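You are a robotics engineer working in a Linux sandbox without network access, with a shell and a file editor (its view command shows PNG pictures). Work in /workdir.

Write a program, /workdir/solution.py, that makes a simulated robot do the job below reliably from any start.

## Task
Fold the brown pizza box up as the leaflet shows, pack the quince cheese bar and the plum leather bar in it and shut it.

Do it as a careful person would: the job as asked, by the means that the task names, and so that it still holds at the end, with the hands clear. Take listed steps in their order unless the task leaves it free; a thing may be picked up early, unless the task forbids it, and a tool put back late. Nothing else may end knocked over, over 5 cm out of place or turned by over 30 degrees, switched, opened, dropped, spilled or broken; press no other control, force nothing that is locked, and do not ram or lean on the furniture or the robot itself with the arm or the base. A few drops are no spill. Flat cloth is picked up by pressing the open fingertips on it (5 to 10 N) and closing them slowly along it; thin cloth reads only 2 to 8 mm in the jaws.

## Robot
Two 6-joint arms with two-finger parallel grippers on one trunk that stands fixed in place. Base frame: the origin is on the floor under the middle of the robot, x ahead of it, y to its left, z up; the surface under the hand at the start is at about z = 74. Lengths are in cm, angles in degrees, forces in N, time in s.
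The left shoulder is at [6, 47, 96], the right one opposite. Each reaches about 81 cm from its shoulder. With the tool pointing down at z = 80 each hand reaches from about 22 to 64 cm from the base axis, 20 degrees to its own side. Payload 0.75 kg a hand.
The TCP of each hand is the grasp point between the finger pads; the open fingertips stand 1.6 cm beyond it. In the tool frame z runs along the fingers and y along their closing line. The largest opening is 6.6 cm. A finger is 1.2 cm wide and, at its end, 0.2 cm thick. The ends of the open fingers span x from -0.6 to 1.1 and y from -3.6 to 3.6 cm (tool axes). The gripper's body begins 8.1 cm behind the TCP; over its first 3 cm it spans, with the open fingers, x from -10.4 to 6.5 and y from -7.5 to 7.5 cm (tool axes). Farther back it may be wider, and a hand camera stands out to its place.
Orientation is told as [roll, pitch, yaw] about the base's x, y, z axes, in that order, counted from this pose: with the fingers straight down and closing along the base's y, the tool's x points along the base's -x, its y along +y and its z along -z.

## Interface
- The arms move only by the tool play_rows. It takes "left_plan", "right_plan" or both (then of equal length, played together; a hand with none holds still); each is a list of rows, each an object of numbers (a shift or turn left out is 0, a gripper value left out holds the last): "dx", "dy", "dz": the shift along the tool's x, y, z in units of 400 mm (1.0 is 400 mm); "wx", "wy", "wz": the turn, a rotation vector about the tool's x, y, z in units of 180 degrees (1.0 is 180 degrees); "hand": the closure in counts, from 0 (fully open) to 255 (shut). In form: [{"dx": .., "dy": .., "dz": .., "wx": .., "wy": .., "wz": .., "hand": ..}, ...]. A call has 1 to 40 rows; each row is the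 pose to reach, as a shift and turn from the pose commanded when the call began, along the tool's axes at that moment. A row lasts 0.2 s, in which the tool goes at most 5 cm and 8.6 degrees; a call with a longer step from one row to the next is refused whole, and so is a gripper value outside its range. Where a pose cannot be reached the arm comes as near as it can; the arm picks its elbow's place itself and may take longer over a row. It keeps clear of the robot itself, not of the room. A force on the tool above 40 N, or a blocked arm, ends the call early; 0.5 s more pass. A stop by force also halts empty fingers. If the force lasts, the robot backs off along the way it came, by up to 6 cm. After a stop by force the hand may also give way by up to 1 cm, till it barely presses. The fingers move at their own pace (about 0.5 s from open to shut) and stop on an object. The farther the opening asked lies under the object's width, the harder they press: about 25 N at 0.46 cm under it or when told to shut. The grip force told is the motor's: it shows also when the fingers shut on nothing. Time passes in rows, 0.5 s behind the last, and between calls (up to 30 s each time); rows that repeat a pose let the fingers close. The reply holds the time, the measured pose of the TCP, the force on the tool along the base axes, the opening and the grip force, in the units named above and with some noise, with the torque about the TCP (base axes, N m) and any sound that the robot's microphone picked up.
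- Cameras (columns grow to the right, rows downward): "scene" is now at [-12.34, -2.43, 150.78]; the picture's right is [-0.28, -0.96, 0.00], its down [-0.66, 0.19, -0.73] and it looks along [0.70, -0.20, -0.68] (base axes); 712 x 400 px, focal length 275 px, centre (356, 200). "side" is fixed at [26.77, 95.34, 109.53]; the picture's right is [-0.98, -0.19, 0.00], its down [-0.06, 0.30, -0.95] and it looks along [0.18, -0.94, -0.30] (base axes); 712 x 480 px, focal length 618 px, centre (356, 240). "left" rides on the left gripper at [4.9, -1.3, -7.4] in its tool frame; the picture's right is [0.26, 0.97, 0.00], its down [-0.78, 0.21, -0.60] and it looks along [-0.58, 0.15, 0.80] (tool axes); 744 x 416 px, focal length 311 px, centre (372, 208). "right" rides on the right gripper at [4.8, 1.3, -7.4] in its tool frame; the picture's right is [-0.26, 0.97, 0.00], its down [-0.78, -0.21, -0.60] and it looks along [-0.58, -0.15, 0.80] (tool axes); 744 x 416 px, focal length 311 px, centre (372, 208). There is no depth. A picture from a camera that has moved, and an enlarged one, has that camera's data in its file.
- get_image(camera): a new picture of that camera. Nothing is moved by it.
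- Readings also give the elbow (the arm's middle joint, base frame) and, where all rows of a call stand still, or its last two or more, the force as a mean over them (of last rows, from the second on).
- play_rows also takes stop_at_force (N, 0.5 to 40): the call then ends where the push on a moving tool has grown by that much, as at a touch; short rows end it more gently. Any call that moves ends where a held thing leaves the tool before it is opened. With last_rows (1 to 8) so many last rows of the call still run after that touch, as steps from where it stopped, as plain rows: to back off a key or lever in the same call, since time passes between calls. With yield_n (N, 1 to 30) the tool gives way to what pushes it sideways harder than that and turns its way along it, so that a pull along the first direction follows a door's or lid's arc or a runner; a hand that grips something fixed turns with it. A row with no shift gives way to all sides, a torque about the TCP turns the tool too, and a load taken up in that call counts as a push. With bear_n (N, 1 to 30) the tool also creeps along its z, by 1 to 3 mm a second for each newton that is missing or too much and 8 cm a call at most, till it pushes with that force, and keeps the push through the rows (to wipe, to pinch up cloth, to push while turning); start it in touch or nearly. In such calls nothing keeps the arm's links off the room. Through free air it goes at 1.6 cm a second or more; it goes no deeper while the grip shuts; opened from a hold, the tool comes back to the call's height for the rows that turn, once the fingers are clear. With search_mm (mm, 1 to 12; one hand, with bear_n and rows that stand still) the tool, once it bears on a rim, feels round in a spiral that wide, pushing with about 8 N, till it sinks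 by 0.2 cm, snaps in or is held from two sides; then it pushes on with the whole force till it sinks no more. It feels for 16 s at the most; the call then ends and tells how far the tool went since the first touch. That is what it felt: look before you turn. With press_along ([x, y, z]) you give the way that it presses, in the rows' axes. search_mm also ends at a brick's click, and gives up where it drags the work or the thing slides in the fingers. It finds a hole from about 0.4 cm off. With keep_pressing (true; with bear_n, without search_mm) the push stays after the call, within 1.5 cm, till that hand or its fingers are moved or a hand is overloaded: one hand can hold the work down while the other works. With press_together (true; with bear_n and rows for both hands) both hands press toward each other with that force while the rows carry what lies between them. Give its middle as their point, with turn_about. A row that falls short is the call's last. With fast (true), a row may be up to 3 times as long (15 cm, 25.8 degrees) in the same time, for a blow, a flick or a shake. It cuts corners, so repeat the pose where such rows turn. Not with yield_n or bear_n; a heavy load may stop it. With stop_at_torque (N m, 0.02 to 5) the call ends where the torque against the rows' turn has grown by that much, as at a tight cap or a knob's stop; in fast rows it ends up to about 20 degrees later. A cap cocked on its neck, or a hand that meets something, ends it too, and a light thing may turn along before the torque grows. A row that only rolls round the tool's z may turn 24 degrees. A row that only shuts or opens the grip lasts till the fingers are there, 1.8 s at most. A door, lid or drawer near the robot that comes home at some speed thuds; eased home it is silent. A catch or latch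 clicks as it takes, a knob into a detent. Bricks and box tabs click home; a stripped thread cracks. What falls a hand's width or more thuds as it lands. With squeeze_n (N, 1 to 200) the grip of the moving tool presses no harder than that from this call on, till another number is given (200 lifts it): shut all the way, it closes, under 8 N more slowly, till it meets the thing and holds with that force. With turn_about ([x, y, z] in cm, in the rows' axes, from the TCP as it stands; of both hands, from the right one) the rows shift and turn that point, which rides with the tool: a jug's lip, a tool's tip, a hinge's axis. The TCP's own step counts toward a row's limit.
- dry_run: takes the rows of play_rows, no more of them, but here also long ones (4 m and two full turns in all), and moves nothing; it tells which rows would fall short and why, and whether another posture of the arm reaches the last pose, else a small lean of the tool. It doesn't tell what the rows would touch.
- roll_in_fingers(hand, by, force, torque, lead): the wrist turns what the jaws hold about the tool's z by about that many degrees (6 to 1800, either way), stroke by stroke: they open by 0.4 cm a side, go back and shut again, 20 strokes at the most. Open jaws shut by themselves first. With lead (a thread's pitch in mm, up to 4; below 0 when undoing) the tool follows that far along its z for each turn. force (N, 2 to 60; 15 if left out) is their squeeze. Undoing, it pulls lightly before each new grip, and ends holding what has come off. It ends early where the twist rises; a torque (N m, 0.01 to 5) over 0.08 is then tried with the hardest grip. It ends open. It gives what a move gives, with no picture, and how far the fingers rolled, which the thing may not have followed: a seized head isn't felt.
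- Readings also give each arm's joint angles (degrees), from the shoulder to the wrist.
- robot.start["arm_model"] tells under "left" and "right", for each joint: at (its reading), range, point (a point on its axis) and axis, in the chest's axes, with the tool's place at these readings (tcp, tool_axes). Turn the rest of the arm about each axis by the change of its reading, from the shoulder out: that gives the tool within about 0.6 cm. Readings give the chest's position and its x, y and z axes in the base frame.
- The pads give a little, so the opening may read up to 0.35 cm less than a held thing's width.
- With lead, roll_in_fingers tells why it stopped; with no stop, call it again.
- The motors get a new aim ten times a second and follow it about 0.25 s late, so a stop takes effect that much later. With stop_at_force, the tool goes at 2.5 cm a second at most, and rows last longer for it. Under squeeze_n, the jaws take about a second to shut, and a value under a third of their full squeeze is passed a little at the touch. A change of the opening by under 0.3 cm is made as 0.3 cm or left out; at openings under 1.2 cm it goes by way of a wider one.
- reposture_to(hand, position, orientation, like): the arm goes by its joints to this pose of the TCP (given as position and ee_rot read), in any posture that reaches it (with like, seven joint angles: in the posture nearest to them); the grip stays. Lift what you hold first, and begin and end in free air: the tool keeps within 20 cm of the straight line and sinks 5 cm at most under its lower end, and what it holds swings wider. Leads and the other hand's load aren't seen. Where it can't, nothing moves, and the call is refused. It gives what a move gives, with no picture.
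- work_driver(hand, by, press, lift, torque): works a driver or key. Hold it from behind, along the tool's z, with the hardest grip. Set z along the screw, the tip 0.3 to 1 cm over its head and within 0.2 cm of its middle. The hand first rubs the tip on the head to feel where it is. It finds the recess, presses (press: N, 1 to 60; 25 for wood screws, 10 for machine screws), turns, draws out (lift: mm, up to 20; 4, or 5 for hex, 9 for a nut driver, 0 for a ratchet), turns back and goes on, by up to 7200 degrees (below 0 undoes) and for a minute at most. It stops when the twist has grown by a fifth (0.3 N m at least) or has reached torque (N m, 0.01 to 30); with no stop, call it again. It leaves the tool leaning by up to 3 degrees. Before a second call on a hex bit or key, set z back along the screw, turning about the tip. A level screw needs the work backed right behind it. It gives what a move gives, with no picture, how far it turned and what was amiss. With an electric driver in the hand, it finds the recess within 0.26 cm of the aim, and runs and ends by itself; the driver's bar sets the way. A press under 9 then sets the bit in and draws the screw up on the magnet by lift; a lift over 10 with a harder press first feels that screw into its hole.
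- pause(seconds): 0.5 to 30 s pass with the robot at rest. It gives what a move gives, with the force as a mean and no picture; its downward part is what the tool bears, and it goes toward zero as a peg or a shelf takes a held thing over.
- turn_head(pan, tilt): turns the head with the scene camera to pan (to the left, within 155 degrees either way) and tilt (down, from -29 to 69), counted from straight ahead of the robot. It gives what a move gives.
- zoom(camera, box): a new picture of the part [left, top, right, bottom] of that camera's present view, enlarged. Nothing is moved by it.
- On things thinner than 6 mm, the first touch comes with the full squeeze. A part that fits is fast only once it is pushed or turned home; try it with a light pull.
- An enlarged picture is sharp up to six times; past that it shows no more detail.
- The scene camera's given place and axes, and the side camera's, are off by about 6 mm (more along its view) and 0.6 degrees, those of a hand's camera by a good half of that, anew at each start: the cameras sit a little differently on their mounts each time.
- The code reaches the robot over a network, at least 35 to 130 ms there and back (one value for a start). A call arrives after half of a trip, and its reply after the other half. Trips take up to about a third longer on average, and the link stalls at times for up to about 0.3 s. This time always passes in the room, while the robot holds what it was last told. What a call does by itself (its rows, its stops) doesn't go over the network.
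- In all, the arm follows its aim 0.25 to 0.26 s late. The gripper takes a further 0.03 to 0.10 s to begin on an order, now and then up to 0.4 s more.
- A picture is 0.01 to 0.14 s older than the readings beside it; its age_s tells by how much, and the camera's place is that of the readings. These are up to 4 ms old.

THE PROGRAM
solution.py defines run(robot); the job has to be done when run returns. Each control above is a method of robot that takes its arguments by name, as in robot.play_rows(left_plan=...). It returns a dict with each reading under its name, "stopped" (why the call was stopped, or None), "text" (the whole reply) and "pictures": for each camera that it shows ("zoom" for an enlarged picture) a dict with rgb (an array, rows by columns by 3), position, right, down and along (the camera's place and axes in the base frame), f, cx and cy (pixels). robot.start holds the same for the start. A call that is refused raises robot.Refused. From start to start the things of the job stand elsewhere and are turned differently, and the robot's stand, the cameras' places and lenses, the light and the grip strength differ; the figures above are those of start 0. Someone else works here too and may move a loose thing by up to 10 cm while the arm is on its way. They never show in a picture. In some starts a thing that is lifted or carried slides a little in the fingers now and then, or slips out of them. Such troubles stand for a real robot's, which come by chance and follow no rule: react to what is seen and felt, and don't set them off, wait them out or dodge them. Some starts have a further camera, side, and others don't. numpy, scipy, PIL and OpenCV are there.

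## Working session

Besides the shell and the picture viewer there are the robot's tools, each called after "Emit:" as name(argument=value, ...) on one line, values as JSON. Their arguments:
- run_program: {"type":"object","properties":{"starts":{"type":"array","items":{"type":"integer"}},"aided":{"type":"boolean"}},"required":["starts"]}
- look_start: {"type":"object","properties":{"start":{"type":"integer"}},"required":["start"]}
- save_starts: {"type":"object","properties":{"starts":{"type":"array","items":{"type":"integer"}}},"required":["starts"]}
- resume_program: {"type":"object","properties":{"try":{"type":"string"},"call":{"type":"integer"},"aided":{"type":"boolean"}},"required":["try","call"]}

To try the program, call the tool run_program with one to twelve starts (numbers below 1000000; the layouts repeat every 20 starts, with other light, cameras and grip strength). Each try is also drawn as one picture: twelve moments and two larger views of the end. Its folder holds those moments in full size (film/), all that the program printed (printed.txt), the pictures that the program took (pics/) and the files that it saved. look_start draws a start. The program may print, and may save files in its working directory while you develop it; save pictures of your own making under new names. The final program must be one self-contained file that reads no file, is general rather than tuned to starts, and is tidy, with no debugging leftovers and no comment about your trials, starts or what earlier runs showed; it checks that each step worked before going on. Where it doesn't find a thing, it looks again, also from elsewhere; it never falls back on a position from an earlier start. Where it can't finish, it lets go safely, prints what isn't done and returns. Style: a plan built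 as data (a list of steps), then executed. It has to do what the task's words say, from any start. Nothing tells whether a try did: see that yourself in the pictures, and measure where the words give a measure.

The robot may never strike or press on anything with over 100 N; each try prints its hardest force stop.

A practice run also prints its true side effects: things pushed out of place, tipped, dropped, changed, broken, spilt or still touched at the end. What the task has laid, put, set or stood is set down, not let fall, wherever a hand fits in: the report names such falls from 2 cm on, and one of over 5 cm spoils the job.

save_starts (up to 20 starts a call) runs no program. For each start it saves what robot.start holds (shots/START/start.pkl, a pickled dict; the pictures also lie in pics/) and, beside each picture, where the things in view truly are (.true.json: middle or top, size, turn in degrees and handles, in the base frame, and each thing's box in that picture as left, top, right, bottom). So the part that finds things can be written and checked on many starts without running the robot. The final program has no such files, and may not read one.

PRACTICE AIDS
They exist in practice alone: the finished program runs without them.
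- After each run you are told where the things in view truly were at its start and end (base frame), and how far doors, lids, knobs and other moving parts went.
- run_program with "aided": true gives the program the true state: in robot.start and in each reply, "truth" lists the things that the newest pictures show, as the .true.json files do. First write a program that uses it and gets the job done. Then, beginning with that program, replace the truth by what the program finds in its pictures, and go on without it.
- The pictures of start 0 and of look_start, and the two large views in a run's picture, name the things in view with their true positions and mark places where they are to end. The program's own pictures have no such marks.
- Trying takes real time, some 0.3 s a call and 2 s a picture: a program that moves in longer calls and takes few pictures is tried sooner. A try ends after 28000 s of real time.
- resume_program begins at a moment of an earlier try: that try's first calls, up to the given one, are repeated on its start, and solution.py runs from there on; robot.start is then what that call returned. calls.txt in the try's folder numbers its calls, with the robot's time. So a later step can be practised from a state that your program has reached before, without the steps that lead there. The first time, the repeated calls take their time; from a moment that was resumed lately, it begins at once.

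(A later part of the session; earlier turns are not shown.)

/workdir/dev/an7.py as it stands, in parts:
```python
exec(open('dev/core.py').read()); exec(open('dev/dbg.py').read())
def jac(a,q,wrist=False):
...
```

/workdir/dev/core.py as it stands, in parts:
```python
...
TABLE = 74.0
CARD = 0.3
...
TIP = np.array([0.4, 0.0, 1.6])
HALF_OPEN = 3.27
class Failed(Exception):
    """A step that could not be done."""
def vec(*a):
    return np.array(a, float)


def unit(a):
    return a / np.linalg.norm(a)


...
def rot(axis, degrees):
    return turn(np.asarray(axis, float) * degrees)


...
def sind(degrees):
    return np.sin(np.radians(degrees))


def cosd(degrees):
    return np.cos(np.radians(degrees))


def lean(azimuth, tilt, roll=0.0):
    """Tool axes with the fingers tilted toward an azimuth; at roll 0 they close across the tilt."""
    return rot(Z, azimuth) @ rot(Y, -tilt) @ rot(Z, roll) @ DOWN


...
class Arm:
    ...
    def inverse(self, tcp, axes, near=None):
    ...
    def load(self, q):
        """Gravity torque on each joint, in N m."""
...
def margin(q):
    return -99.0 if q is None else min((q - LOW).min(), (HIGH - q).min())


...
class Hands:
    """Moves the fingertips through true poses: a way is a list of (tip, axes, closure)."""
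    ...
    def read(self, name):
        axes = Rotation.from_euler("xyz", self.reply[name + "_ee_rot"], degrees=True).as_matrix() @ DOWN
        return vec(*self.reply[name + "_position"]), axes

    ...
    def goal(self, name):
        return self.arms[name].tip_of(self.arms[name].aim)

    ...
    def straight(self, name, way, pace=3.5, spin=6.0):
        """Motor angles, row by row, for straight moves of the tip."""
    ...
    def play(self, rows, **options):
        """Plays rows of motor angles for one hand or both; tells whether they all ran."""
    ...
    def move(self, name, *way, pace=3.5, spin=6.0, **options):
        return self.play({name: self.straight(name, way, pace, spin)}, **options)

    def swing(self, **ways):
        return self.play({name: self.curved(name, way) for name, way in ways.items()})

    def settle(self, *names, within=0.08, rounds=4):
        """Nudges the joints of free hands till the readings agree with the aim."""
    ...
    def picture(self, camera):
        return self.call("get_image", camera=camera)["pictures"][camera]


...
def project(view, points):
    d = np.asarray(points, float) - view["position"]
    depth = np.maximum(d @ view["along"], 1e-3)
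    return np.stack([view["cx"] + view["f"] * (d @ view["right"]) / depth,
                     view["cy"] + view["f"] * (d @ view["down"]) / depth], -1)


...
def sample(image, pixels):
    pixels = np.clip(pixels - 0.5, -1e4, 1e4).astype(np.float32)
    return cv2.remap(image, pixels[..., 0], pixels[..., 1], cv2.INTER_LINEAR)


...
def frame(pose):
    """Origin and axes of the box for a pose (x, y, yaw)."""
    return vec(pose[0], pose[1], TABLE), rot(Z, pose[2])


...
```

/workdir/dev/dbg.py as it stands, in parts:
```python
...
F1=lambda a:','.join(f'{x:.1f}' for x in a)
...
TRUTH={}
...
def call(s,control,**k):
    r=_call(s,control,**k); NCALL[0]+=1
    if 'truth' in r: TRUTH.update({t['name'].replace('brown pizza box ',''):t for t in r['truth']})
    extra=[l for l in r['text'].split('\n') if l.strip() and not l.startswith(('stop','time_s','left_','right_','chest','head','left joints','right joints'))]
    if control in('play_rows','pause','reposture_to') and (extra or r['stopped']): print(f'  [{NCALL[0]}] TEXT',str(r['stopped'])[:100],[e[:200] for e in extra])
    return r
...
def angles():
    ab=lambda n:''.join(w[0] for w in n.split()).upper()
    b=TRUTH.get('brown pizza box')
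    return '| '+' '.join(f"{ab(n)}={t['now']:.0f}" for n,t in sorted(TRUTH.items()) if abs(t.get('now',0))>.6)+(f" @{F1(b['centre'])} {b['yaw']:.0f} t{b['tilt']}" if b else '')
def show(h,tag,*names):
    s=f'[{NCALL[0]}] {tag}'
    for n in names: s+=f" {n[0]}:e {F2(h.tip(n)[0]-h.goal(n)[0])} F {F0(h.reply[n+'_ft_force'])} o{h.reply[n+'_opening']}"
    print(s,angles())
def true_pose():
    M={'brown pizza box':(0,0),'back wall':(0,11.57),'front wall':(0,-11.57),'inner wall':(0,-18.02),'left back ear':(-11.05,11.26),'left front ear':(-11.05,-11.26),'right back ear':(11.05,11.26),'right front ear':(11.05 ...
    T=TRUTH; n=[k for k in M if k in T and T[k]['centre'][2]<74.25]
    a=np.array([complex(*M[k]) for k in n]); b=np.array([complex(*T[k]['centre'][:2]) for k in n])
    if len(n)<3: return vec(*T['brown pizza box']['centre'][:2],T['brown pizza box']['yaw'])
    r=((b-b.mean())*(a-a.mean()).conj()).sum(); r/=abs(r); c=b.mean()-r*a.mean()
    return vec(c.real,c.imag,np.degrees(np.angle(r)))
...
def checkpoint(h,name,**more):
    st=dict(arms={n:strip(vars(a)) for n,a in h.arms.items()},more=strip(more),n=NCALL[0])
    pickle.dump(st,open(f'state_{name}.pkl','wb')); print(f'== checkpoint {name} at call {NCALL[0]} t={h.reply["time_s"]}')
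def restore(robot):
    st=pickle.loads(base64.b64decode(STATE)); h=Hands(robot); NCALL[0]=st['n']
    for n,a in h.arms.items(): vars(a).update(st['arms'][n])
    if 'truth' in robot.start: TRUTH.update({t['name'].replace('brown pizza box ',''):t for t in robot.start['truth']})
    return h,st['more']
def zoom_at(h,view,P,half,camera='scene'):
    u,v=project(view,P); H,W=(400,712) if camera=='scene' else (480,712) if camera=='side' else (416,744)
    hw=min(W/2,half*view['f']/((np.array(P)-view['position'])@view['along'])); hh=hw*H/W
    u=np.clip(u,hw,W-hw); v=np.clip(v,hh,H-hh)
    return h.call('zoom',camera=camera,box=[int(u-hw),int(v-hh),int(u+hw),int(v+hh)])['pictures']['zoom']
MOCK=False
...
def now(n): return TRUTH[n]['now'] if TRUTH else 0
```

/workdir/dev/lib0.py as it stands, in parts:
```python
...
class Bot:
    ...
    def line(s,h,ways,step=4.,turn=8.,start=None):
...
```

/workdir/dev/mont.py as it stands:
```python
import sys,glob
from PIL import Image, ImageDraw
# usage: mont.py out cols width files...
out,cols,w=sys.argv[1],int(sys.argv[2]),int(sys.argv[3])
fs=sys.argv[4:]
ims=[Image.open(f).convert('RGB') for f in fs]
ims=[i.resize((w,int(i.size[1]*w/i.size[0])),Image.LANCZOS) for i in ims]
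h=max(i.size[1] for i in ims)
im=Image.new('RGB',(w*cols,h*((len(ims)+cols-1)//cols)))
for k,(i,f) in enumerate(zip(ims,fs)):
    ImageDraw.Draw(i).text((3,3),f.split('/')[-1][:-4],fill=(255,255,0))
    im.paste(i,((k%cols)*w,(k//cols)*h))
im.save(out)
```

View /workdir/tmp/a.png

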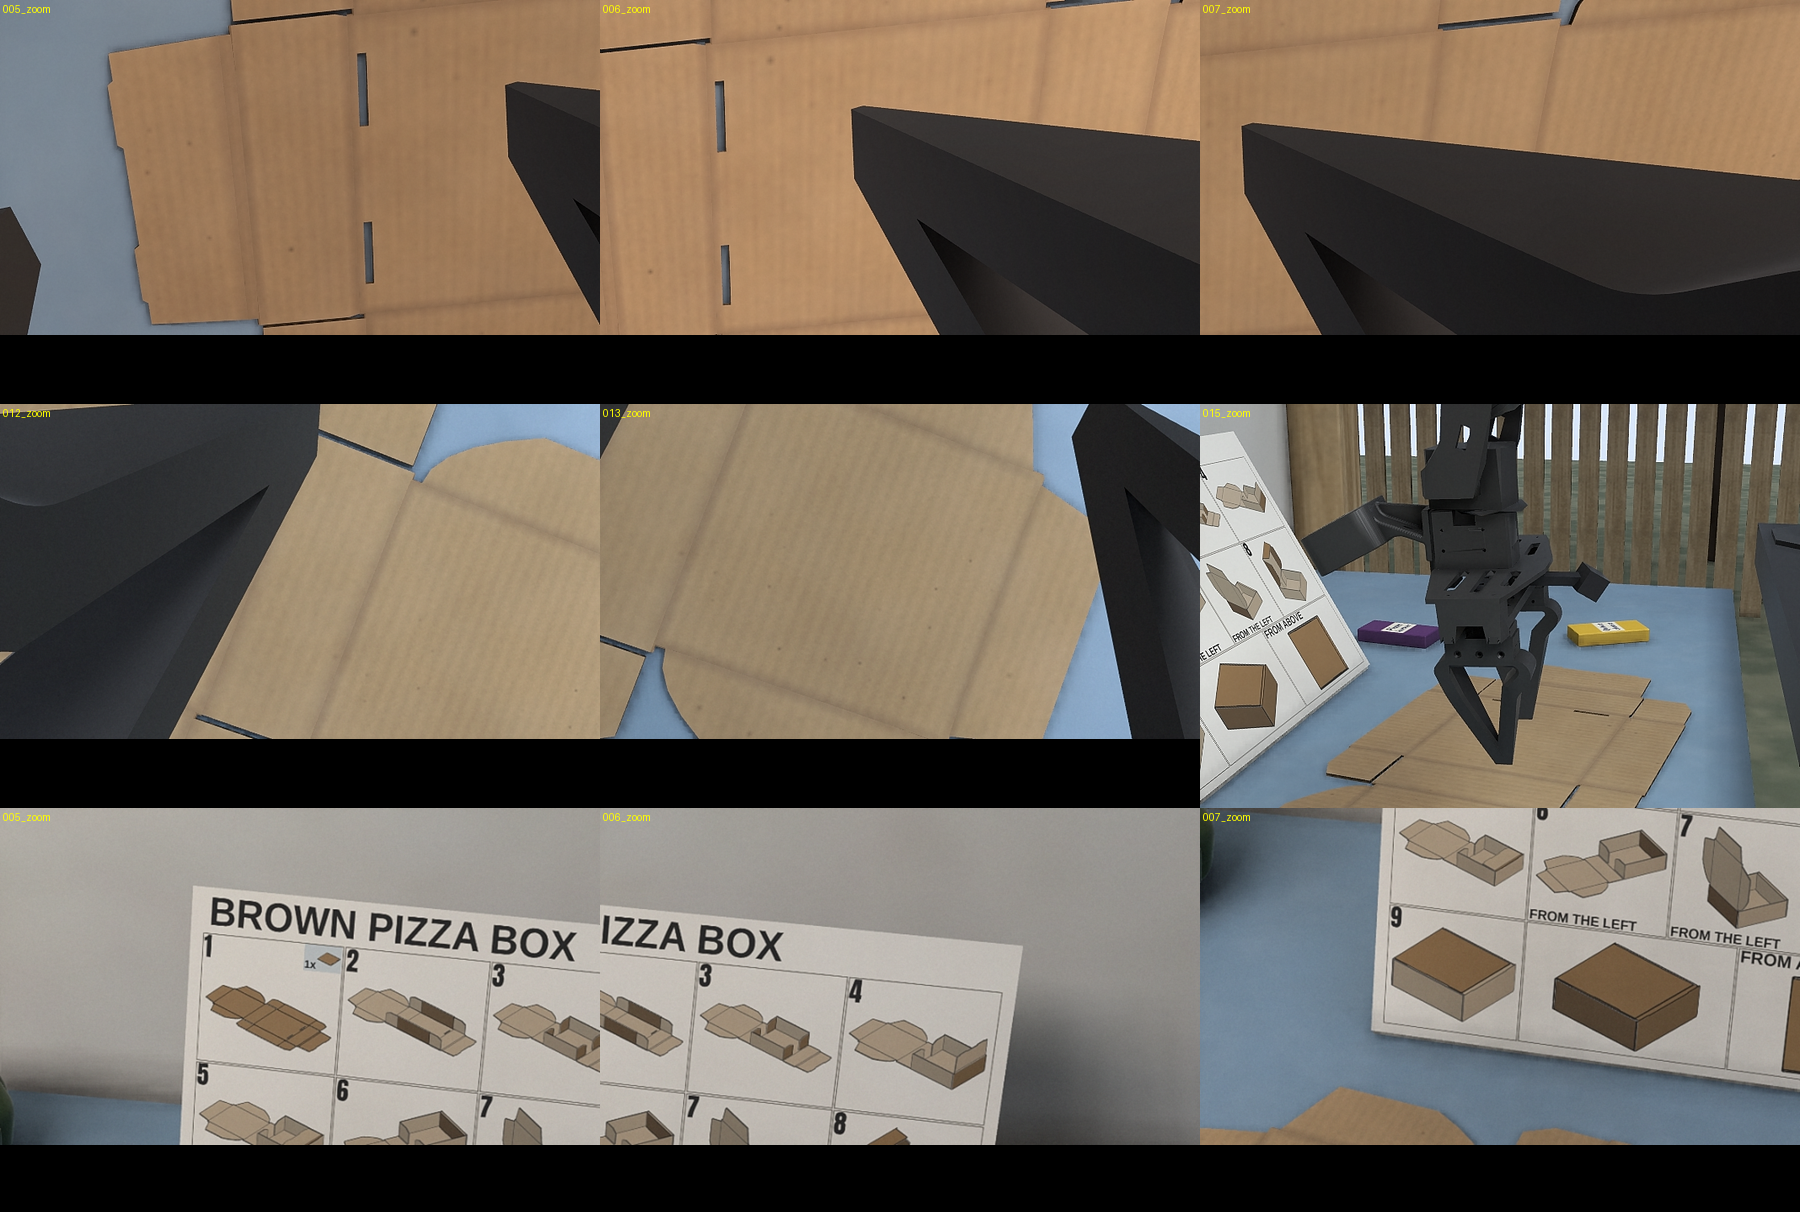

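```bash
cd /workdir; cat > dev/lay.py <<'E'
import pickle,json,numpy as np,cv2
exec(open('dev/core.py').read())
tiles=[]
for s in range(20):
    st=pickle.load(open(f'shots/{s}/start.pkl','rb')); T={}
    import glob
    for f in glob.glob(f'shots/{s}/pics/*.true.json'):
        for t in json.load(open(f))['things']: T[t['name']]=t
    g=lambda n:(f"({T[n]['centre'][0]:.0f},{T[n]['centre'][1]:.0f},{T[n]['yaw']:.0f})" if n in T else '-')
    print(s,g('brown pizza box'),g('quince cheese bar'),g('plum leather bar'),[n for n in T if 'pizza' not in n and 'bar' not in n],list(st['pictures']))
    v=st['pictures']['scene']
    xs,ys=np.arange(85,5,-.4),np.arange(80,-60,-.4)
    grid=np.stack(np.meshgrid(xs,ys,[74.],indexing='ij'),-1)[:,:,0]
    im=sample(v['rgb'],project(v,grid)).copy()
    for x in (20,40,60): cv2.line(im,(0,int((85-x)/.4)),(350,int((85-x)/.4)),(255,255,0),1)
    for y in (-40,-20,0,20,40): cv2.line(im,(int((80-y)/.4),0),(int((80-y)/.4),200),(255,0,0) if y==0 else (255,255,0),1)
    cv2.putText(im,str(s),(3,15),0,.6,(255,0,255),2); tiles.append(im)
cv2.imwrite('tmp/a.png',np.vstack([np.hstack(tiles[i:i+5]) for i in range(0,20,5)])[...,::-1])
E
python3 dev/lay.py
```

```text
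0 (42,10,-10) (37,-24,-64) (63,-18,-99) [] ['scene', 'right', 'left', 'side']
1 (28,24,15) (33,-4,-55) (45,-9,150) [] ['scene', 'right', 'left', 'side']
2 (44,22,16) (34,-10,-86) (47,-7,124) [] ['scene', 'right', 'left', 'side']
3 (32,10,-17) (28,-15,-73) (37,-25,-176) [] ['scene', 'right', 'left', 'side']
4 (44,8,-14) (51,-26,36) (62,-9,165) [] ['scene', 'right', 'left', 'side']
5 (45,9,-21) (42,-20,64) (56,-17,120) [] ['scene', 'right', 'left', 'side']
6 (43,10,11) (29,-19,-59) (62,-19,-124) [] ['scene', 'right', 'left', 'side']
7 (40,-1,-13) (23,-22,150) (46,-25,-68) [] ['scene', 'right', 'left', 'side']
8 (27,14,16) (39,-28,62) (41,-17,-83) [] ['scene', 'right', 'left', 'side']
9 (30,10,-27) (62,-13,-15) (29,-20,46) [] ['scene', 'right', 'left', 'side']
10 (32,11,-7) (26,-19,66) (57,-11,22) [] ['scene', 'right', 'left', 'side']
11 (37,17,18) (41,-16,-92) (52,-4,145) [] ['scene', 'right', 'left', 'side']
12 (36,10,-25) (43,-14,40) (56,-13,14) [] ['scene', 'right', 'left', 'side']
13 (46,1,-4) (32,-22,4) (55,-31,13) [] ['scene', 'right', 'left', 'side']
14 (39,14,30) (36,-14,-106) (52,-22,103) [] ['scene', 'right', 'left', 'side']
15 (36,12,7) (30,-12,-104) (50,-21,31) [] ['scene', 'right', 'left', 'side']
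16 (32,8,18) (58,-11,-58) (41,-18,-20) [] ['scene', 'right', 'left', 'side']
17 (30,8,9) (29,-16,-88) (44,-15,90) [] ['scene', 'right', 'left', 'side']
18 (33,13,30) (23,-12,47) (38,-17,-174) [] ['scene', 'right', 'left', 'side']
19 (38,14,21) (34,-15,27) (52,-11,68) [] ['scene', 'right', 'left', 'side']
```

View /workdir/tmp/a.png

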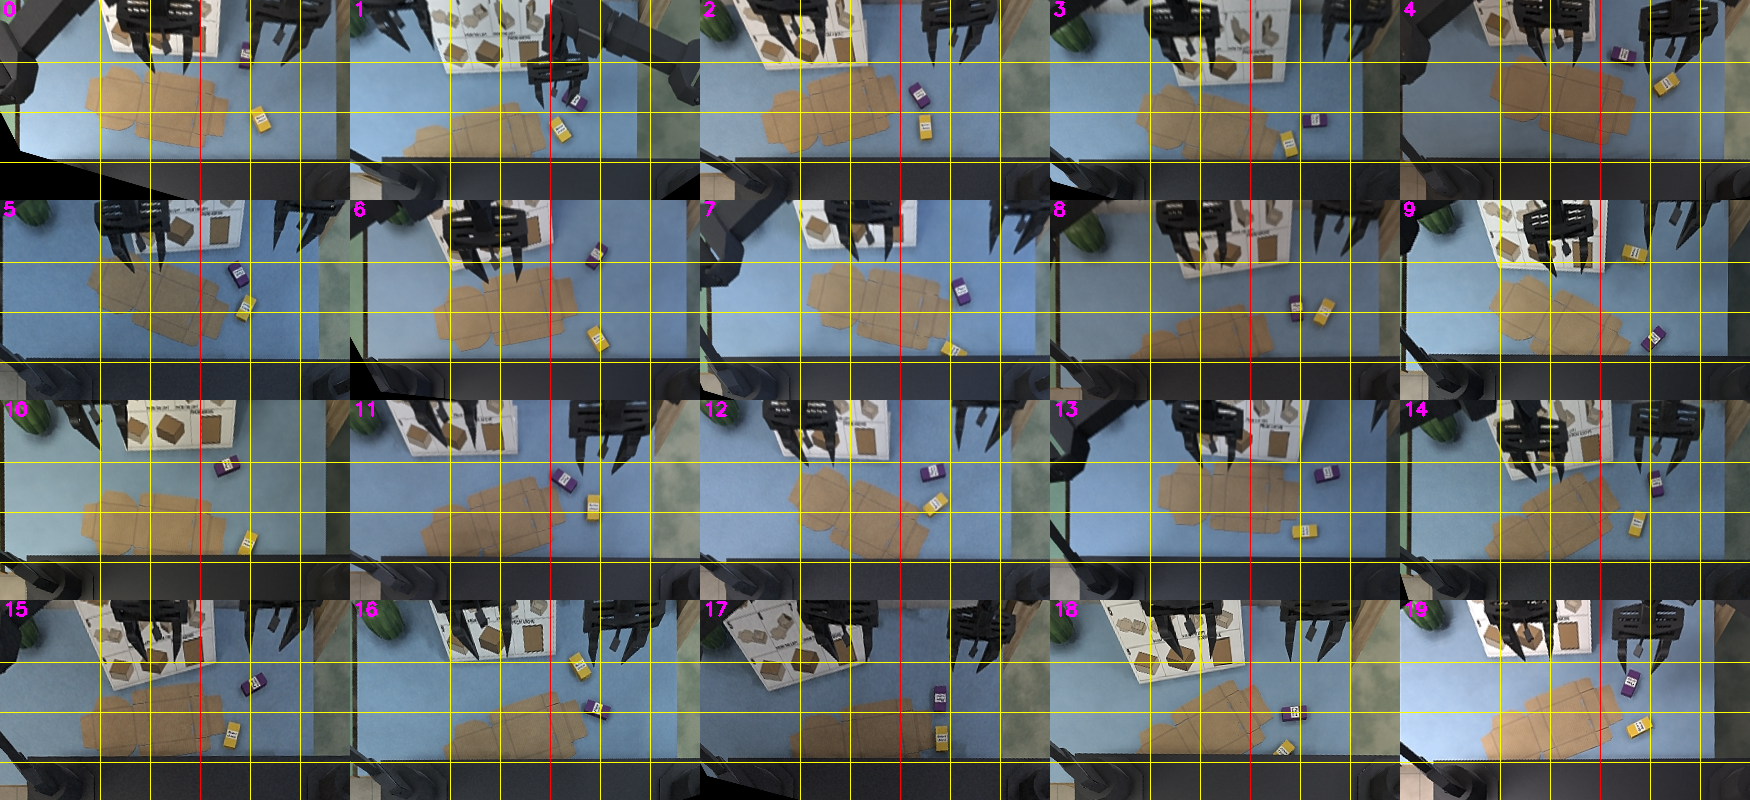

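```bash
cd /workdir
grep -n "cl \|at \|off" runs/023_start0/printed.txt | cut -c1-150; python3 dev/mont.py tmp/a.png 2 800 runs/023_start0/pics/150_zoom.png runs/023_start0/film/11_234s.png
```

```text
1:[69] cl 30 f=0.0 l:e 0.43,-0.16,0.72 F -8,8,14 o5.76 | LS=56 RFE=1 @45.2,9.4,74.1 -9 t0
2:[70] cl 50 f=0.1 l:e 0.38,-0.18,0.72 F -10,9,15 o5.19 | LS=56 RFE=1 @45.1,9.4,74.1 -9 t0
3:[71] cl 70 f=0.0 l:e 0.31,-0.18,0.71 F -11,9,14 o4.75 | LS=61 RFE=1 @45.1,9.4,74.1 -9 t0
4:[72] cl 90 f=0.1 l:e 0.31,-0.15,0.72 F -10,8,15 o4.19 | LS=67 RFE=1 @45.1,9.4,74.1 -9 t0
5:[73] cl 110 f=0.0 l:e 0.24,-0.18,0.74 F -10,8,14 o3.74 | LS=71 RFE=1 @45.1,9.4,74.1 -9 t0
6:[74] cl 130 f=0.1 l:e 0.27,-0.24,0.71 F -11,8,16 o3.19 | LS=76 RFE=1 @45.2,9.3,74.1 -9 t0
7:[75] cl 150 f=0.0 l:e 0.24,-0.23,0.72 F -10,8,16 o2.65 | LS=81 RFE=1 @45.2,9.3,74.1 -9 t0
9:[83] at 130 l:e -0.33,-0.14,0.11 F -12,8,6 o0.0 r:e 0.52,0.18,1.03 F -1,-4,7 o6.59 | LS=119 RFE=1 @46.4,9.3,74.1 -10 t0
10:[84] off | LS=61 RFE=1 @46.4,9.3,74.1 -10 t0
11:[86] at 150 l:e -0.42,-0.25,0.47 F -12,9,13 o0.0 r:e 0.77,0.04,1.04 F -2,-4,6 o6.59 | LBE=-10 LFE=-10 LS=140 RFE=1 @46.8,9.2,74.1 -10 t0
12:[87] off | LBE=-1 LFE=-1 LS=72 RFE=1 @46.8,9.2,74.1 -10 t0
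13:[89] at 165 l:e -0.15,-0.43,1.28 F -14,11,22 o0.0 r:e 1.24,-0.30,1.01 F 1,-3,6 o6.55 | LBE=-27 LFE=-27 LS=147 RFE=1 @47.5,8.7,74.1 -12 t0
14:[90] off | LBE=-13 LFE=-13 LS=80 RFE=1 @47.5,8.8,74.1 -12 t0
15:[92] at 180 l:e 0.09,-0.56,1.48 F -15,12,24 o0.0 r:e 1.77,-0.72,1.06 F 3,-2,6 o6.51 | LBE=-72 LFE=-68 LS=160 RFE=1 @48.2,8.2,74.1 -13 t0
16:[94] off | LBE=-35 LFE=-33 LS=87 RFE=1 @48.0,8.4,74.1 -13 t0
18:== checkpoint side at call 95 t=233.7
```

View /workdir/tmp/a.png

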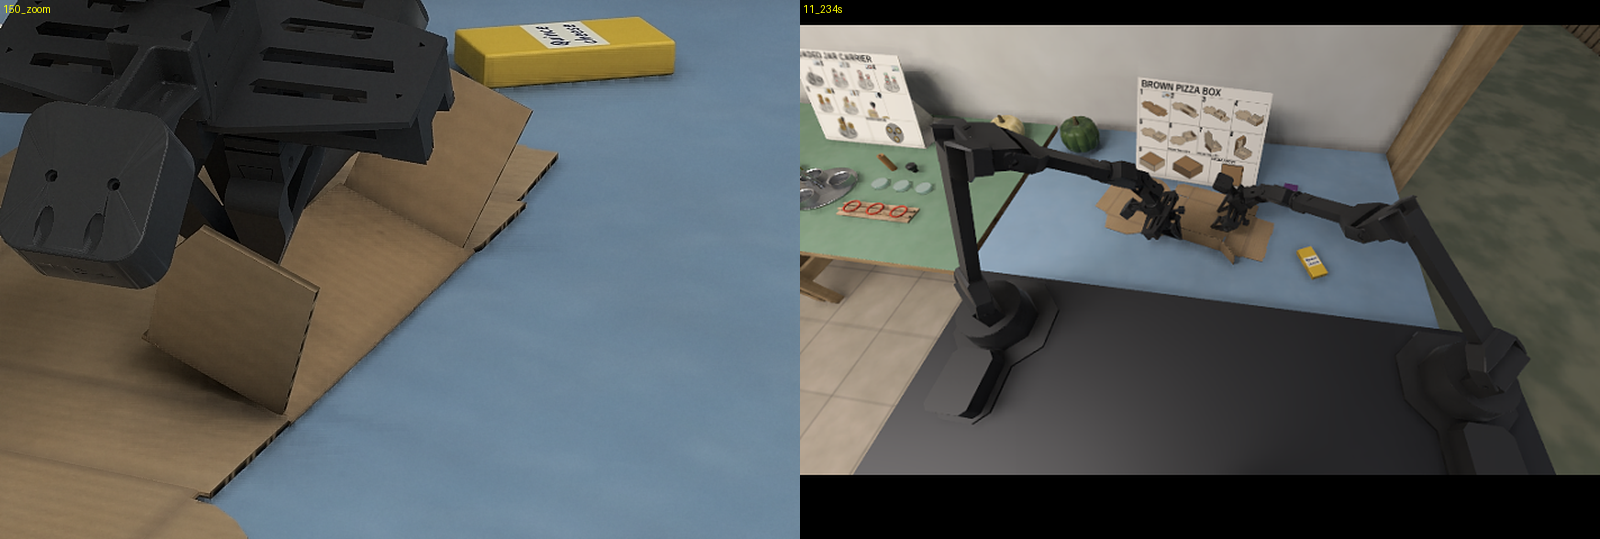

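```bash
cd /workdir; cat > dev/job.py <<'E'


# ---------------------------------------------------------------- moves on the card
WALL = 5.82
SIDE_AT, END_AT, EAR_AT = 8.15, 8.65, 8.32
JAWS = 2 * HALF_OPEN
TAPER = 0.088
OPEN, SHUT = 0.0, 255.0
PARK = {"left": (vec(30, 38, 96), lean(-20, 0)), "right": (vec(30, -38, 96), lean(20, 0))}


def closure(width):
    return float(np.clip(255 * (1 - width / JAWS), 0, 255))


def tool(along, closing):
    """Tool axes from the way the fingers point and the line on which they close."""
    z = unit(along)
    y = unit(closing - z * (closing @ z))
    return np.stack([np.cross(y, z), y, z], 1)


def stroke_shape(length, start, goal, anchor, steepest):
    """Rows of (tilt, width, angle) for jaws that fold a flap while one fingertip stays inside its crease."""
    def corner(angle):
        return vec(-length * cosd(angle) - 0.15 * sind(angle) - anchor, length * sind(angle) - 0.15 * cosd(angle) - 0.15)

    height, tilt, rows = max(corner(start)[1], 0.0), 0.0, []
    for angle in np.arange(start, goal + 1.9, 2.0):
        edge = corner(angle)
        if angle - tilt < 45:
            tilt = max(0.0, np.degrees(np.arctan2(edge[1], -edge[0]) - np.arcsin(height / np.linalg.norm(edge))))
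            if tilt > steepest:
                break
        else:
            tilt = min(tilt + 1.2, steepest - 10) if tilt < steepest - 10 else tilt
        out, up = vec(-cosd(tilt), sind(tilt)), vec(sind(tilt), cosd(tilt))
        normal = vec(-sind(angle), -cosd(angle))
        by_edge = edge @ out - TAPER * (edge @ up)
        by_tip = (0.15 - vec(anchor, 0.15) @ normal) / max(out @ normal, 1e-3)
        rows.append((tilt, by_edge if angle - tilt < 85 and edge @ up > -0.3 else by_tip, angle))
    return np.array(rows)


class Job:
    def __init__(self, robot):
        self.hands = Hands(robot)
        self.pose, self.angles, self.bars = None, {}, {}

    def at(self, u, v, z=0.0):
        origin, axes = frame(self.pose)
        return origin + axes @ vec(u, v, z)

    def way(self, u, v, z=0.0):
        return rot(Z, self.pose[2]) @ vec(u, v, z)

    def best(self, name, ways):
        """Of several ways to do the same thing, the one that the arm does most easily."""
        arm = self.hands.arms[name]

        def ease(way):
            joints = [arm.inverse(tip - axes @ TIP, axes) for tip, axes, _ in way[::max(1, len(way) // 8)] + way[-1:]]
            if any(q is None for q in joints) or np.abs(np.diff(joints, axis=0)).max(initial=0) > 120:
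                return -99
            return min(min(margin(q), q[4]) for q in joints)

        return max(ways, key=ease)

    def either(self, name, way):
        return self.best(name, [way, [(tip, axes @ rot(Z, 180), grip) for tip, axes, grip in way]])

    def travel(self, clear=9.0, **goals):
        """Takes hands up, across and down to poses (tip, axes, closure)."""
        h, top = self.hands, TABLE + clear
        low = {name: h.straight(name, [(h.goal(name)[0] * (1, 1, 0) + Z * top, None, None)])
               for name in goals if h.goal(name)[0][2] < top - 0.5}
        if low:
            h.play(low)
        if not h.swing(**{name: [(tip + Z * max(0, top - tip[2]), axes, grip)] for name, (tip, axes, grip) in goals.items()}):
            raise Failed("a hand was held up on its way")
        h.play({name: h.straight(name, [goal], pace=2.5) for name, goal in goals.items()})

    def park(self, *names):
        self.travel(**{name: PARK[name] + (OPEN,) for name in names})

    # ------------------------------------------------------------ holding and shifting the blank
    def pad(self, name, u, v, tilt=30):
        """The pose of open fingers that rest on the flat card."""
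        side = self.hands.arms[name].side
        return self.at(u, v, CARD + 0.5 * sind(tilt)), lean(self.pose[2] + 90 * side, tilt)

    def hold(self, depth=0.9, **pads):
        h = self.hands
        self.travel(**{name: (tip + Z * 1.2, axes, OPEN) for name, (tip, axes) in pads.items()})
        h.settle(*pads, within=0.15, rounds=2)
        h.play({name: h.straight(name, [(tip - Z * depth, axes, OPEN)], pace=0.5) for name, (tip, axes) in pads.items()})

    def lift(self, *names, by=3.0):
        h = self.hands
        h.play({name: h.straight(name, [(h.tip(name)[0] + Z * up, None, None) for up in (0.3, by)]) for name in names})

    def drag(self, target):
        h, depth = self.hands, 0.35
        spots = {"left": (0, 18), "right": (0, -12)}
        pads = {name: self.pad(name, *spot) for name, spot in spots.items()}
        self.hold(depth, **pads)
        start = self.pose
        n = int(max(np.linalg.norm((target - start)[:2]), abs(target[2] - start[2]) / 3) / 1.0) + 1
        ways = {name: [] for name in spots}
        for t in np.arange(1, n + 1) / n:
            self.pose = start + (target - start) * t
            for name, spot in spots.items():
                tip, axes = self.pad(name, *spot)
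                ways[name].append((tip - Z * depth, axes, OPEN))
        h.play({name: h.straight(name, way) for name, way in ways.items()})
        show(h, "dragged", "left", "right")
        self.lift(*spots)

    # ------------------------------------------------------------ folding
    def stroke(self, name, crease, inward, slant, length, start, goal, anchor, steepest=52, squeeze=6):
        """Folds a flap with one hand: one fingertip pins the card inside the crease, the other works on the flap."""
        h, depth, axis = self.hands, 0.65, np.cross(Z, inward)
        upright = tool(rot(inward, slant) @ -Z, inward)
        pin = crease + inward * anchor + Z * (CARD + 0.5 * abs(sind(slant)))
        shape = stroke_shape(length, start, goal, anchor, steepest)

        def pose(tilt, width, grip, down=depth):
            return pin - rot(axis, tilt) @ inward * width / 2 - Z * down, rot(axis, tilt) @ upright, grip

        first = -3.0 if start < 5 else 0.0
        way = [pose(first, JAWS, OPEN, -0.6), pose(first, JAWS, OPEN)]
        bite = closure(shape[0, 1] - 0.6)
        way += [pose(first, shape[0, 1], bite)] * 4 + [pose(t, shape[0, 1], bite) for t in np.arange(first, 0, 0.5)]
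        way += [pose(t, w, closure(w - 0.6 * min(1, (goal - a) / 30))) for t, w, a in shape]
        tilt, width, _ = shape[-1]
        way += way[-1:] * 2
        work = len(way)
        way += [pose(tilt, w, closure(w)) for w in np.linspace(width, JAWS, 6)[1:]]
        tip, axes, _ = way[-1]
        way += [(tip + Z * (depth + 0.5), axes, OPEN), (tip + Z * (depth + 1.5) - axes[:, 2] * 4, axes, OPEN)]
        way = self.either(name, way)
        self.travel(**{name: way[0]})
        h.settle(name)
        h.move(name, way[1], pace=0.3)
        h.move(name, *way[2:6], squeeze_n=squeeze)
        show(h, f"bite {shape[0, 1]:.2f}", name)
        h.move(name, *way[6:work], spin=3)
        show(h, f"top {F1(shape[-1])}", name)
        h.move(name, *way[work:])
        show(h, "off")

    def fold_side(self, name, sign, v, slant):
        part = "right side" if sign > 0 else "left side"
        for k in range(6):
            self.look()
            start = self.angles[part]
            if start > 76:
                return
            reach = WALL * cosd(start) + 0.15 * sind(start) - TAPER * WALL * sind(start)
            anchor = min(JAWS - reach - (0.42 if start < 5 else 0.65), 5.2)
            self.stroke(name, self.at(sign * SIDE_AT, v), self.way(-sign, 0), slant, WALL, start,
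                        152 if anchor > 3 else 140, anchor, squeeze=6 if start < 45 else 25)

    def twist(self, name, crease, axis, flat, grip_at, start, goal, back):
        """Pinches a standing flap from above and turns it about its crease."""
        h = self.hands

        def pose(angle, grip, up=0.0):
            out = rot(axis, angle) @ flat
            down = -axis * np.sign(axis[2])
            return crease + out * grip_at - down * up, tool(down, np.cross(axis, out)), grip

        way = [pose(start, OPEN, 5), pose(start, OPEN)] + [pose(start, SHUT)] * 4
        way += [pose(a, SHUT) for a in np.arange(start, goal + 1, 5)] + [pose(goal, SHUT)]
        work = len(way)
        way += [pose(a, SHUT) for a in np.arange(goal, back - 1, -7)] + [pose(back, closure(2.5))] * 3 + [pose(back, closure(2.5), 5)]
        way = self.either(name, way)
        self.travel(**{name: way[0]})
        h.move(name, *way[1:6], pace=2, squeeze_n=25)
        show(h, "pinch", name)
        h.move(name, *way[6:work])
        show(h, "top", "left", "right")
        h.move(name, *way[work:], spin=7.5)
        show(h, "off")

    def fold_ear(self, name, sign, end):
        up = self.way(sign * cosd(86), 0, sind(86))
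        crease = self.at(sign * SIDE_AT, end * EAR_AT, 0.15) + up * 3.4
        self.twist(name, crease, up * sign * end, self.way(0, end), 3.5, 0, 160, 95)

    def roll_front(self):
        h, name = self.hands, "right"
        across_, axis = self.way(0, 1), self.way(-1, 0)

        def pose(inward, high, tilt, width):
            axes = rot(axis, -tilt) @ tool(-Z, across_)
            return self.at(0, inward - END_AT, high + 0.15) - axes[:, 1] * width / 2, axes, closure(width)

        way = [pose(-13.5, 0.9, 47, 0), pose(-10.5, 0.9, 47, 0)]
        for a in np.arange(10, 91, 5):
            way.append(pose(-9.5 * cosd(a), 9.5 * sind(a), 47, JAWS * np.clip((a - 30) / 30, 0, 1)))
        for bend in np.arange(10, 181, 5):
            top = min(bend / 2, 90) if bend < 150 else bend - 90 + (180 - bend) / 2
            inward = 0.67 * sind(top) + 3.3 * sind(bend) - 0.15 * cosd(bend)
            high = WALL + 0.67 * cosd(top) + 3.3 * cosd(bend) + 0.15 * sind(bend)
            tilt = min(47, (180 - bend) / 3)
            width = min(JAWS, (inward + 0.15) / cosd(tilt) + max(0, 90 - bend) / 10)
            way.append(pose(inward, high, tilt, width))
        way = self.either(name, way)
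        self.travel(**{name: way[0]})
        h.settle(name, within=0.15)
        for part in np.array_split(np.arange(1, len(way)), 7):
            h.move(name, *[way[i] for i in part], pace=1.2, spin=3, squeeze_n=200)
            show(h, f"roll {part[-1]}", "left", "right")
            self.peek()
E
cat > dev/aid.py <<'E'
def to_mine(job,p):
    "true planar pose (x,y,yaw) -> calibrated frame"
    a,b=job.gauge
    return vec(*(b[:2]+rot(Z,b[2]-a[2])[:2,:2]@(vec(*p[:2])-a[:2])),p[2]+b[2]-a[2])
PARTS=[f'{s} {p}' for s in('left','right') for p in('side','front ear','back ear','lid wing')]+['front wall','wall top','inner wall','back wall','lid','lid flap']
def look(job):
    if MOCK:
        job.mock=getattr(job,'mock',0)+1
        for p in PARTS: job.angles[p]=(0,28,38,70,80)[(job.mock-1)%5]
        return
    job.pose=to_mine(job,true_pose())
    for p in PARTS: job.angles[p]=now(p) if p in TRUTH else 0
Job.look=look
def peek(job,P=None,half=16):
    if getattr(job,'side',None) is not None and job.peeks: zoom_at(job.hands,job.side,job.at(*(P or job.peeks)),half,'side')
Job.peek=peek; Job.peeks=None
def start_job(robot):
    job=Job(robot); job.hands,m=restore(robot)
    job.hands.picture('scene'); job.side=job.hands.picture('side')
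    job.pose=m['pose']; job.gauge=m.get('gauge') or (m['tp'] if m.get('tp') is not None else true_pose() if TRUTH else m['pose'],m['pose']); job.m=m
    if not MOCK: job.look()
    return job
def save(job,name):
    checkpoint(job.hands,name,**dict(job.m,pose=job.pose,gauge=job.gauge))
E
cat > dev/mk.sh <<'E'
#!/bin/sh
# mk.sh exp [state.pkl]
cd /workdir
cat dev/core.py dev/job.py dev/dbg.py dev/aid.py > solution.py
if [ -n "$2" ]; then echo "STATE='$(base64 -w0 $2)'" >> solution.py; fi
cat dev/$1.py >> solution.py
python3 -m py_compile solution.py
python3 dev/mock.py
E
cat > dev/y1.py <<'E'
def run(robot):
    job=start_job(robot); h=job.hands
    job.drag(vec(35,4,0)); job.park('right'); job.look(); print(job.pose); job.mock=0
    job.fold_side('left',1,4,22)
    save(job,'far')
    job.drag(vec(38.5,4,10)); job.park('left'); job.look(); print(job.pose); job.mock=0
    job.fold_side('right',-1,-4,22)
    save(job,'near')
E
python3 - <<'E'
exec(open('/workdir/dev/core.py').read()); exec(open('/workdir/dev/job.py').read())
np.set_printoptions(precision=2,suppress=True,linewidth=200)
for st,d in((0,.3),(28,.92),(38,1.5),(56,3),(70,4.2)):
    s=stroke_shape(5.82,st,150,d,52); print(st,d); print(s[np.linspace(0,len(s)-1,12).astype(int)].T)
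E
sh dev/mk.sh y1 runs/011_start0/state_cal.pkl
```

```text
0 0.3
[[  0.     1.     6.71  10.53  16.28  20.12  25.9   29.78  35.6   39.51  45.38  51.29]
 [300.     6.12   6.1    6.09   6.06   6.05   6.02   6.     5.97   5.95   5.92   5.88]
 [  0.     4.    10.    14.    20.    24.    30.    34.    40.    44.    50.    56.  ]]
28 0.92
[[ 0.    3.4   8.51 11.93 17.06 22.23 25.69 30.92 36.19 39.73 45.09 50.53]
 [ 5.91  5.88  5.81  5.77  5.69  5.61  5.55  5.45  5.36  5.29  5.19  5.08]
 [28.   32.   38.   42.   48.   54.   58.   64.   70.   74.   80.   86.  ]]
38 1.5
[[  0.     7.56  15.11  21.43  27.43  33.43  39.43  42.    42.    42.    42.    42.  ]
 [  5.89   5.7    5.48   5.15   4.76   4.34   3.89   3.15   2.17   1.24   1.05   0.81]
 [ 38.    48.    58.    68.    78.    88.    98.   108.   118.   128.   138.   150.  ]]
56 3
[[  1.2    6.    10.8   15.6   21.6   26.4   31.2   36.    42.    42.    42.    42.  ]
 [  6.08   5.79   5.47   5.13   4.65   4.25   3.82   3.36   2.77   2.28   1.98   1.6 ]
 [ 56.    64.    72.    80.    90.    98.   106.   114.   124.   132.   140.   150.  ]]
70 4.2
[[  1.2    4.8    9.6   13.2   18.    22.8   26.4   31.2   36.    39.6   42.    42.  ]
 [  5.99   5.75   5.41   5.13   4.73   4.3    4.     3.71   3.37   3.08   2.66   2.23]
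 [ 70.    76.    84.    90.    98.   106.   112.   120.   128.   134.   142.   150.  ]]

[51] dragged l:e -0.33,0.09,-0.23 F 1,-2,0 o6.6 r:e 0.06,0.07,0.10 F -0,0,0 o6.6 | 
[35.  4.  0.]

  File "solution.py", line 779, in run
    job.fold_side('left',1,4,22)
  File "solution.py", line 642, in fold_side
    self.stroke(name, self.at(sign * SIDE_AT, v), self.way(-sign, 0), slant, WALL, start,
                152 if anchor > 3 else 140, anchor, squeeze=6 if start < 45 else 25)
  File "solution.py", line 626, in stroke
    h.move(name, *way[2:6], squeeze_n=squeeze)
  File "solution.py", line 245, in move
    return self.play({name: self.straight(name, way, pace, spin)}, **options)
  File "solution.py", line 202, in straight
    q = arm.motors_at(tip0 + (tip - tip0) * t, axes0 @ turn(swing * t), q)
  File "solution.py", line 133, in motors_at
    raise Failed(f"the {self.name} hand does not reach {np.round(tip, 1)}")
Failed: the left hand does not reach [56.6  8.  73.1]
```

```bash
cd /workdir; python3 - <<'E'
s=open('dev/job.py').read()
s=s.replace("by_edge if angle - tilt < 85 and edge @ up > -0.3 else by_tip","by_edge if angle - tilt < 85 else by_tip")
open('dev/job.py','w').write(s)
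E
sh dev/mk.sh y1 runs/011_start0/state_cal.pkl
```

```text
MOCK: wrist straight left [44.3  6.3 78.1]
MOCK: wrist straight left [44.   6.1 78.2]
MOCK: wrist straight left [43.6  6.1 78.1]
MOCK: wrist straight left [43.2  6.2 77.9]
MOCK: wrist straight left [43.   6.3 77.8]
MOCK: wrist straight left [42.8  6.4 77.7]
... 30 in all
[146] off | 
[155] bite 6.03 r:e -0.35,-0.47,-1.37 F -0,0,0 o5.48 | 

  File "solution.py", line 782, in run
    job.fold_side('right',-1,-4,22)
  File "solution.py", line 642, in fold_side
    self.stroke(name, self.at(sign * SIDE_AT, v), self.way(-sign, 0), slant, WALL, start,
                152 if anchor > 3 else 140, anchor, squeeze=6 if start < 45 else 25)
  File "solution.py", line 628, in stroke
    h.move(name, *way[6:work], spin=3)
  File "solution.py", line 245, in move
    return self.play({name: self.straight(name, way, pace, spin)}, **options)
  File "solution.py", line 202, in straight
    q = arm.motors_at(tip0 + (tip - tip0) * t, axes0 @ turn(swing * t), q)
  File "solution.py", line 133, in motors_at
    raise Failed(f"the {self.name} hand does not reach {np.round(tip, 1)}")
Failed: the right hand does not reach [34.2 -0.8 74.8]
```

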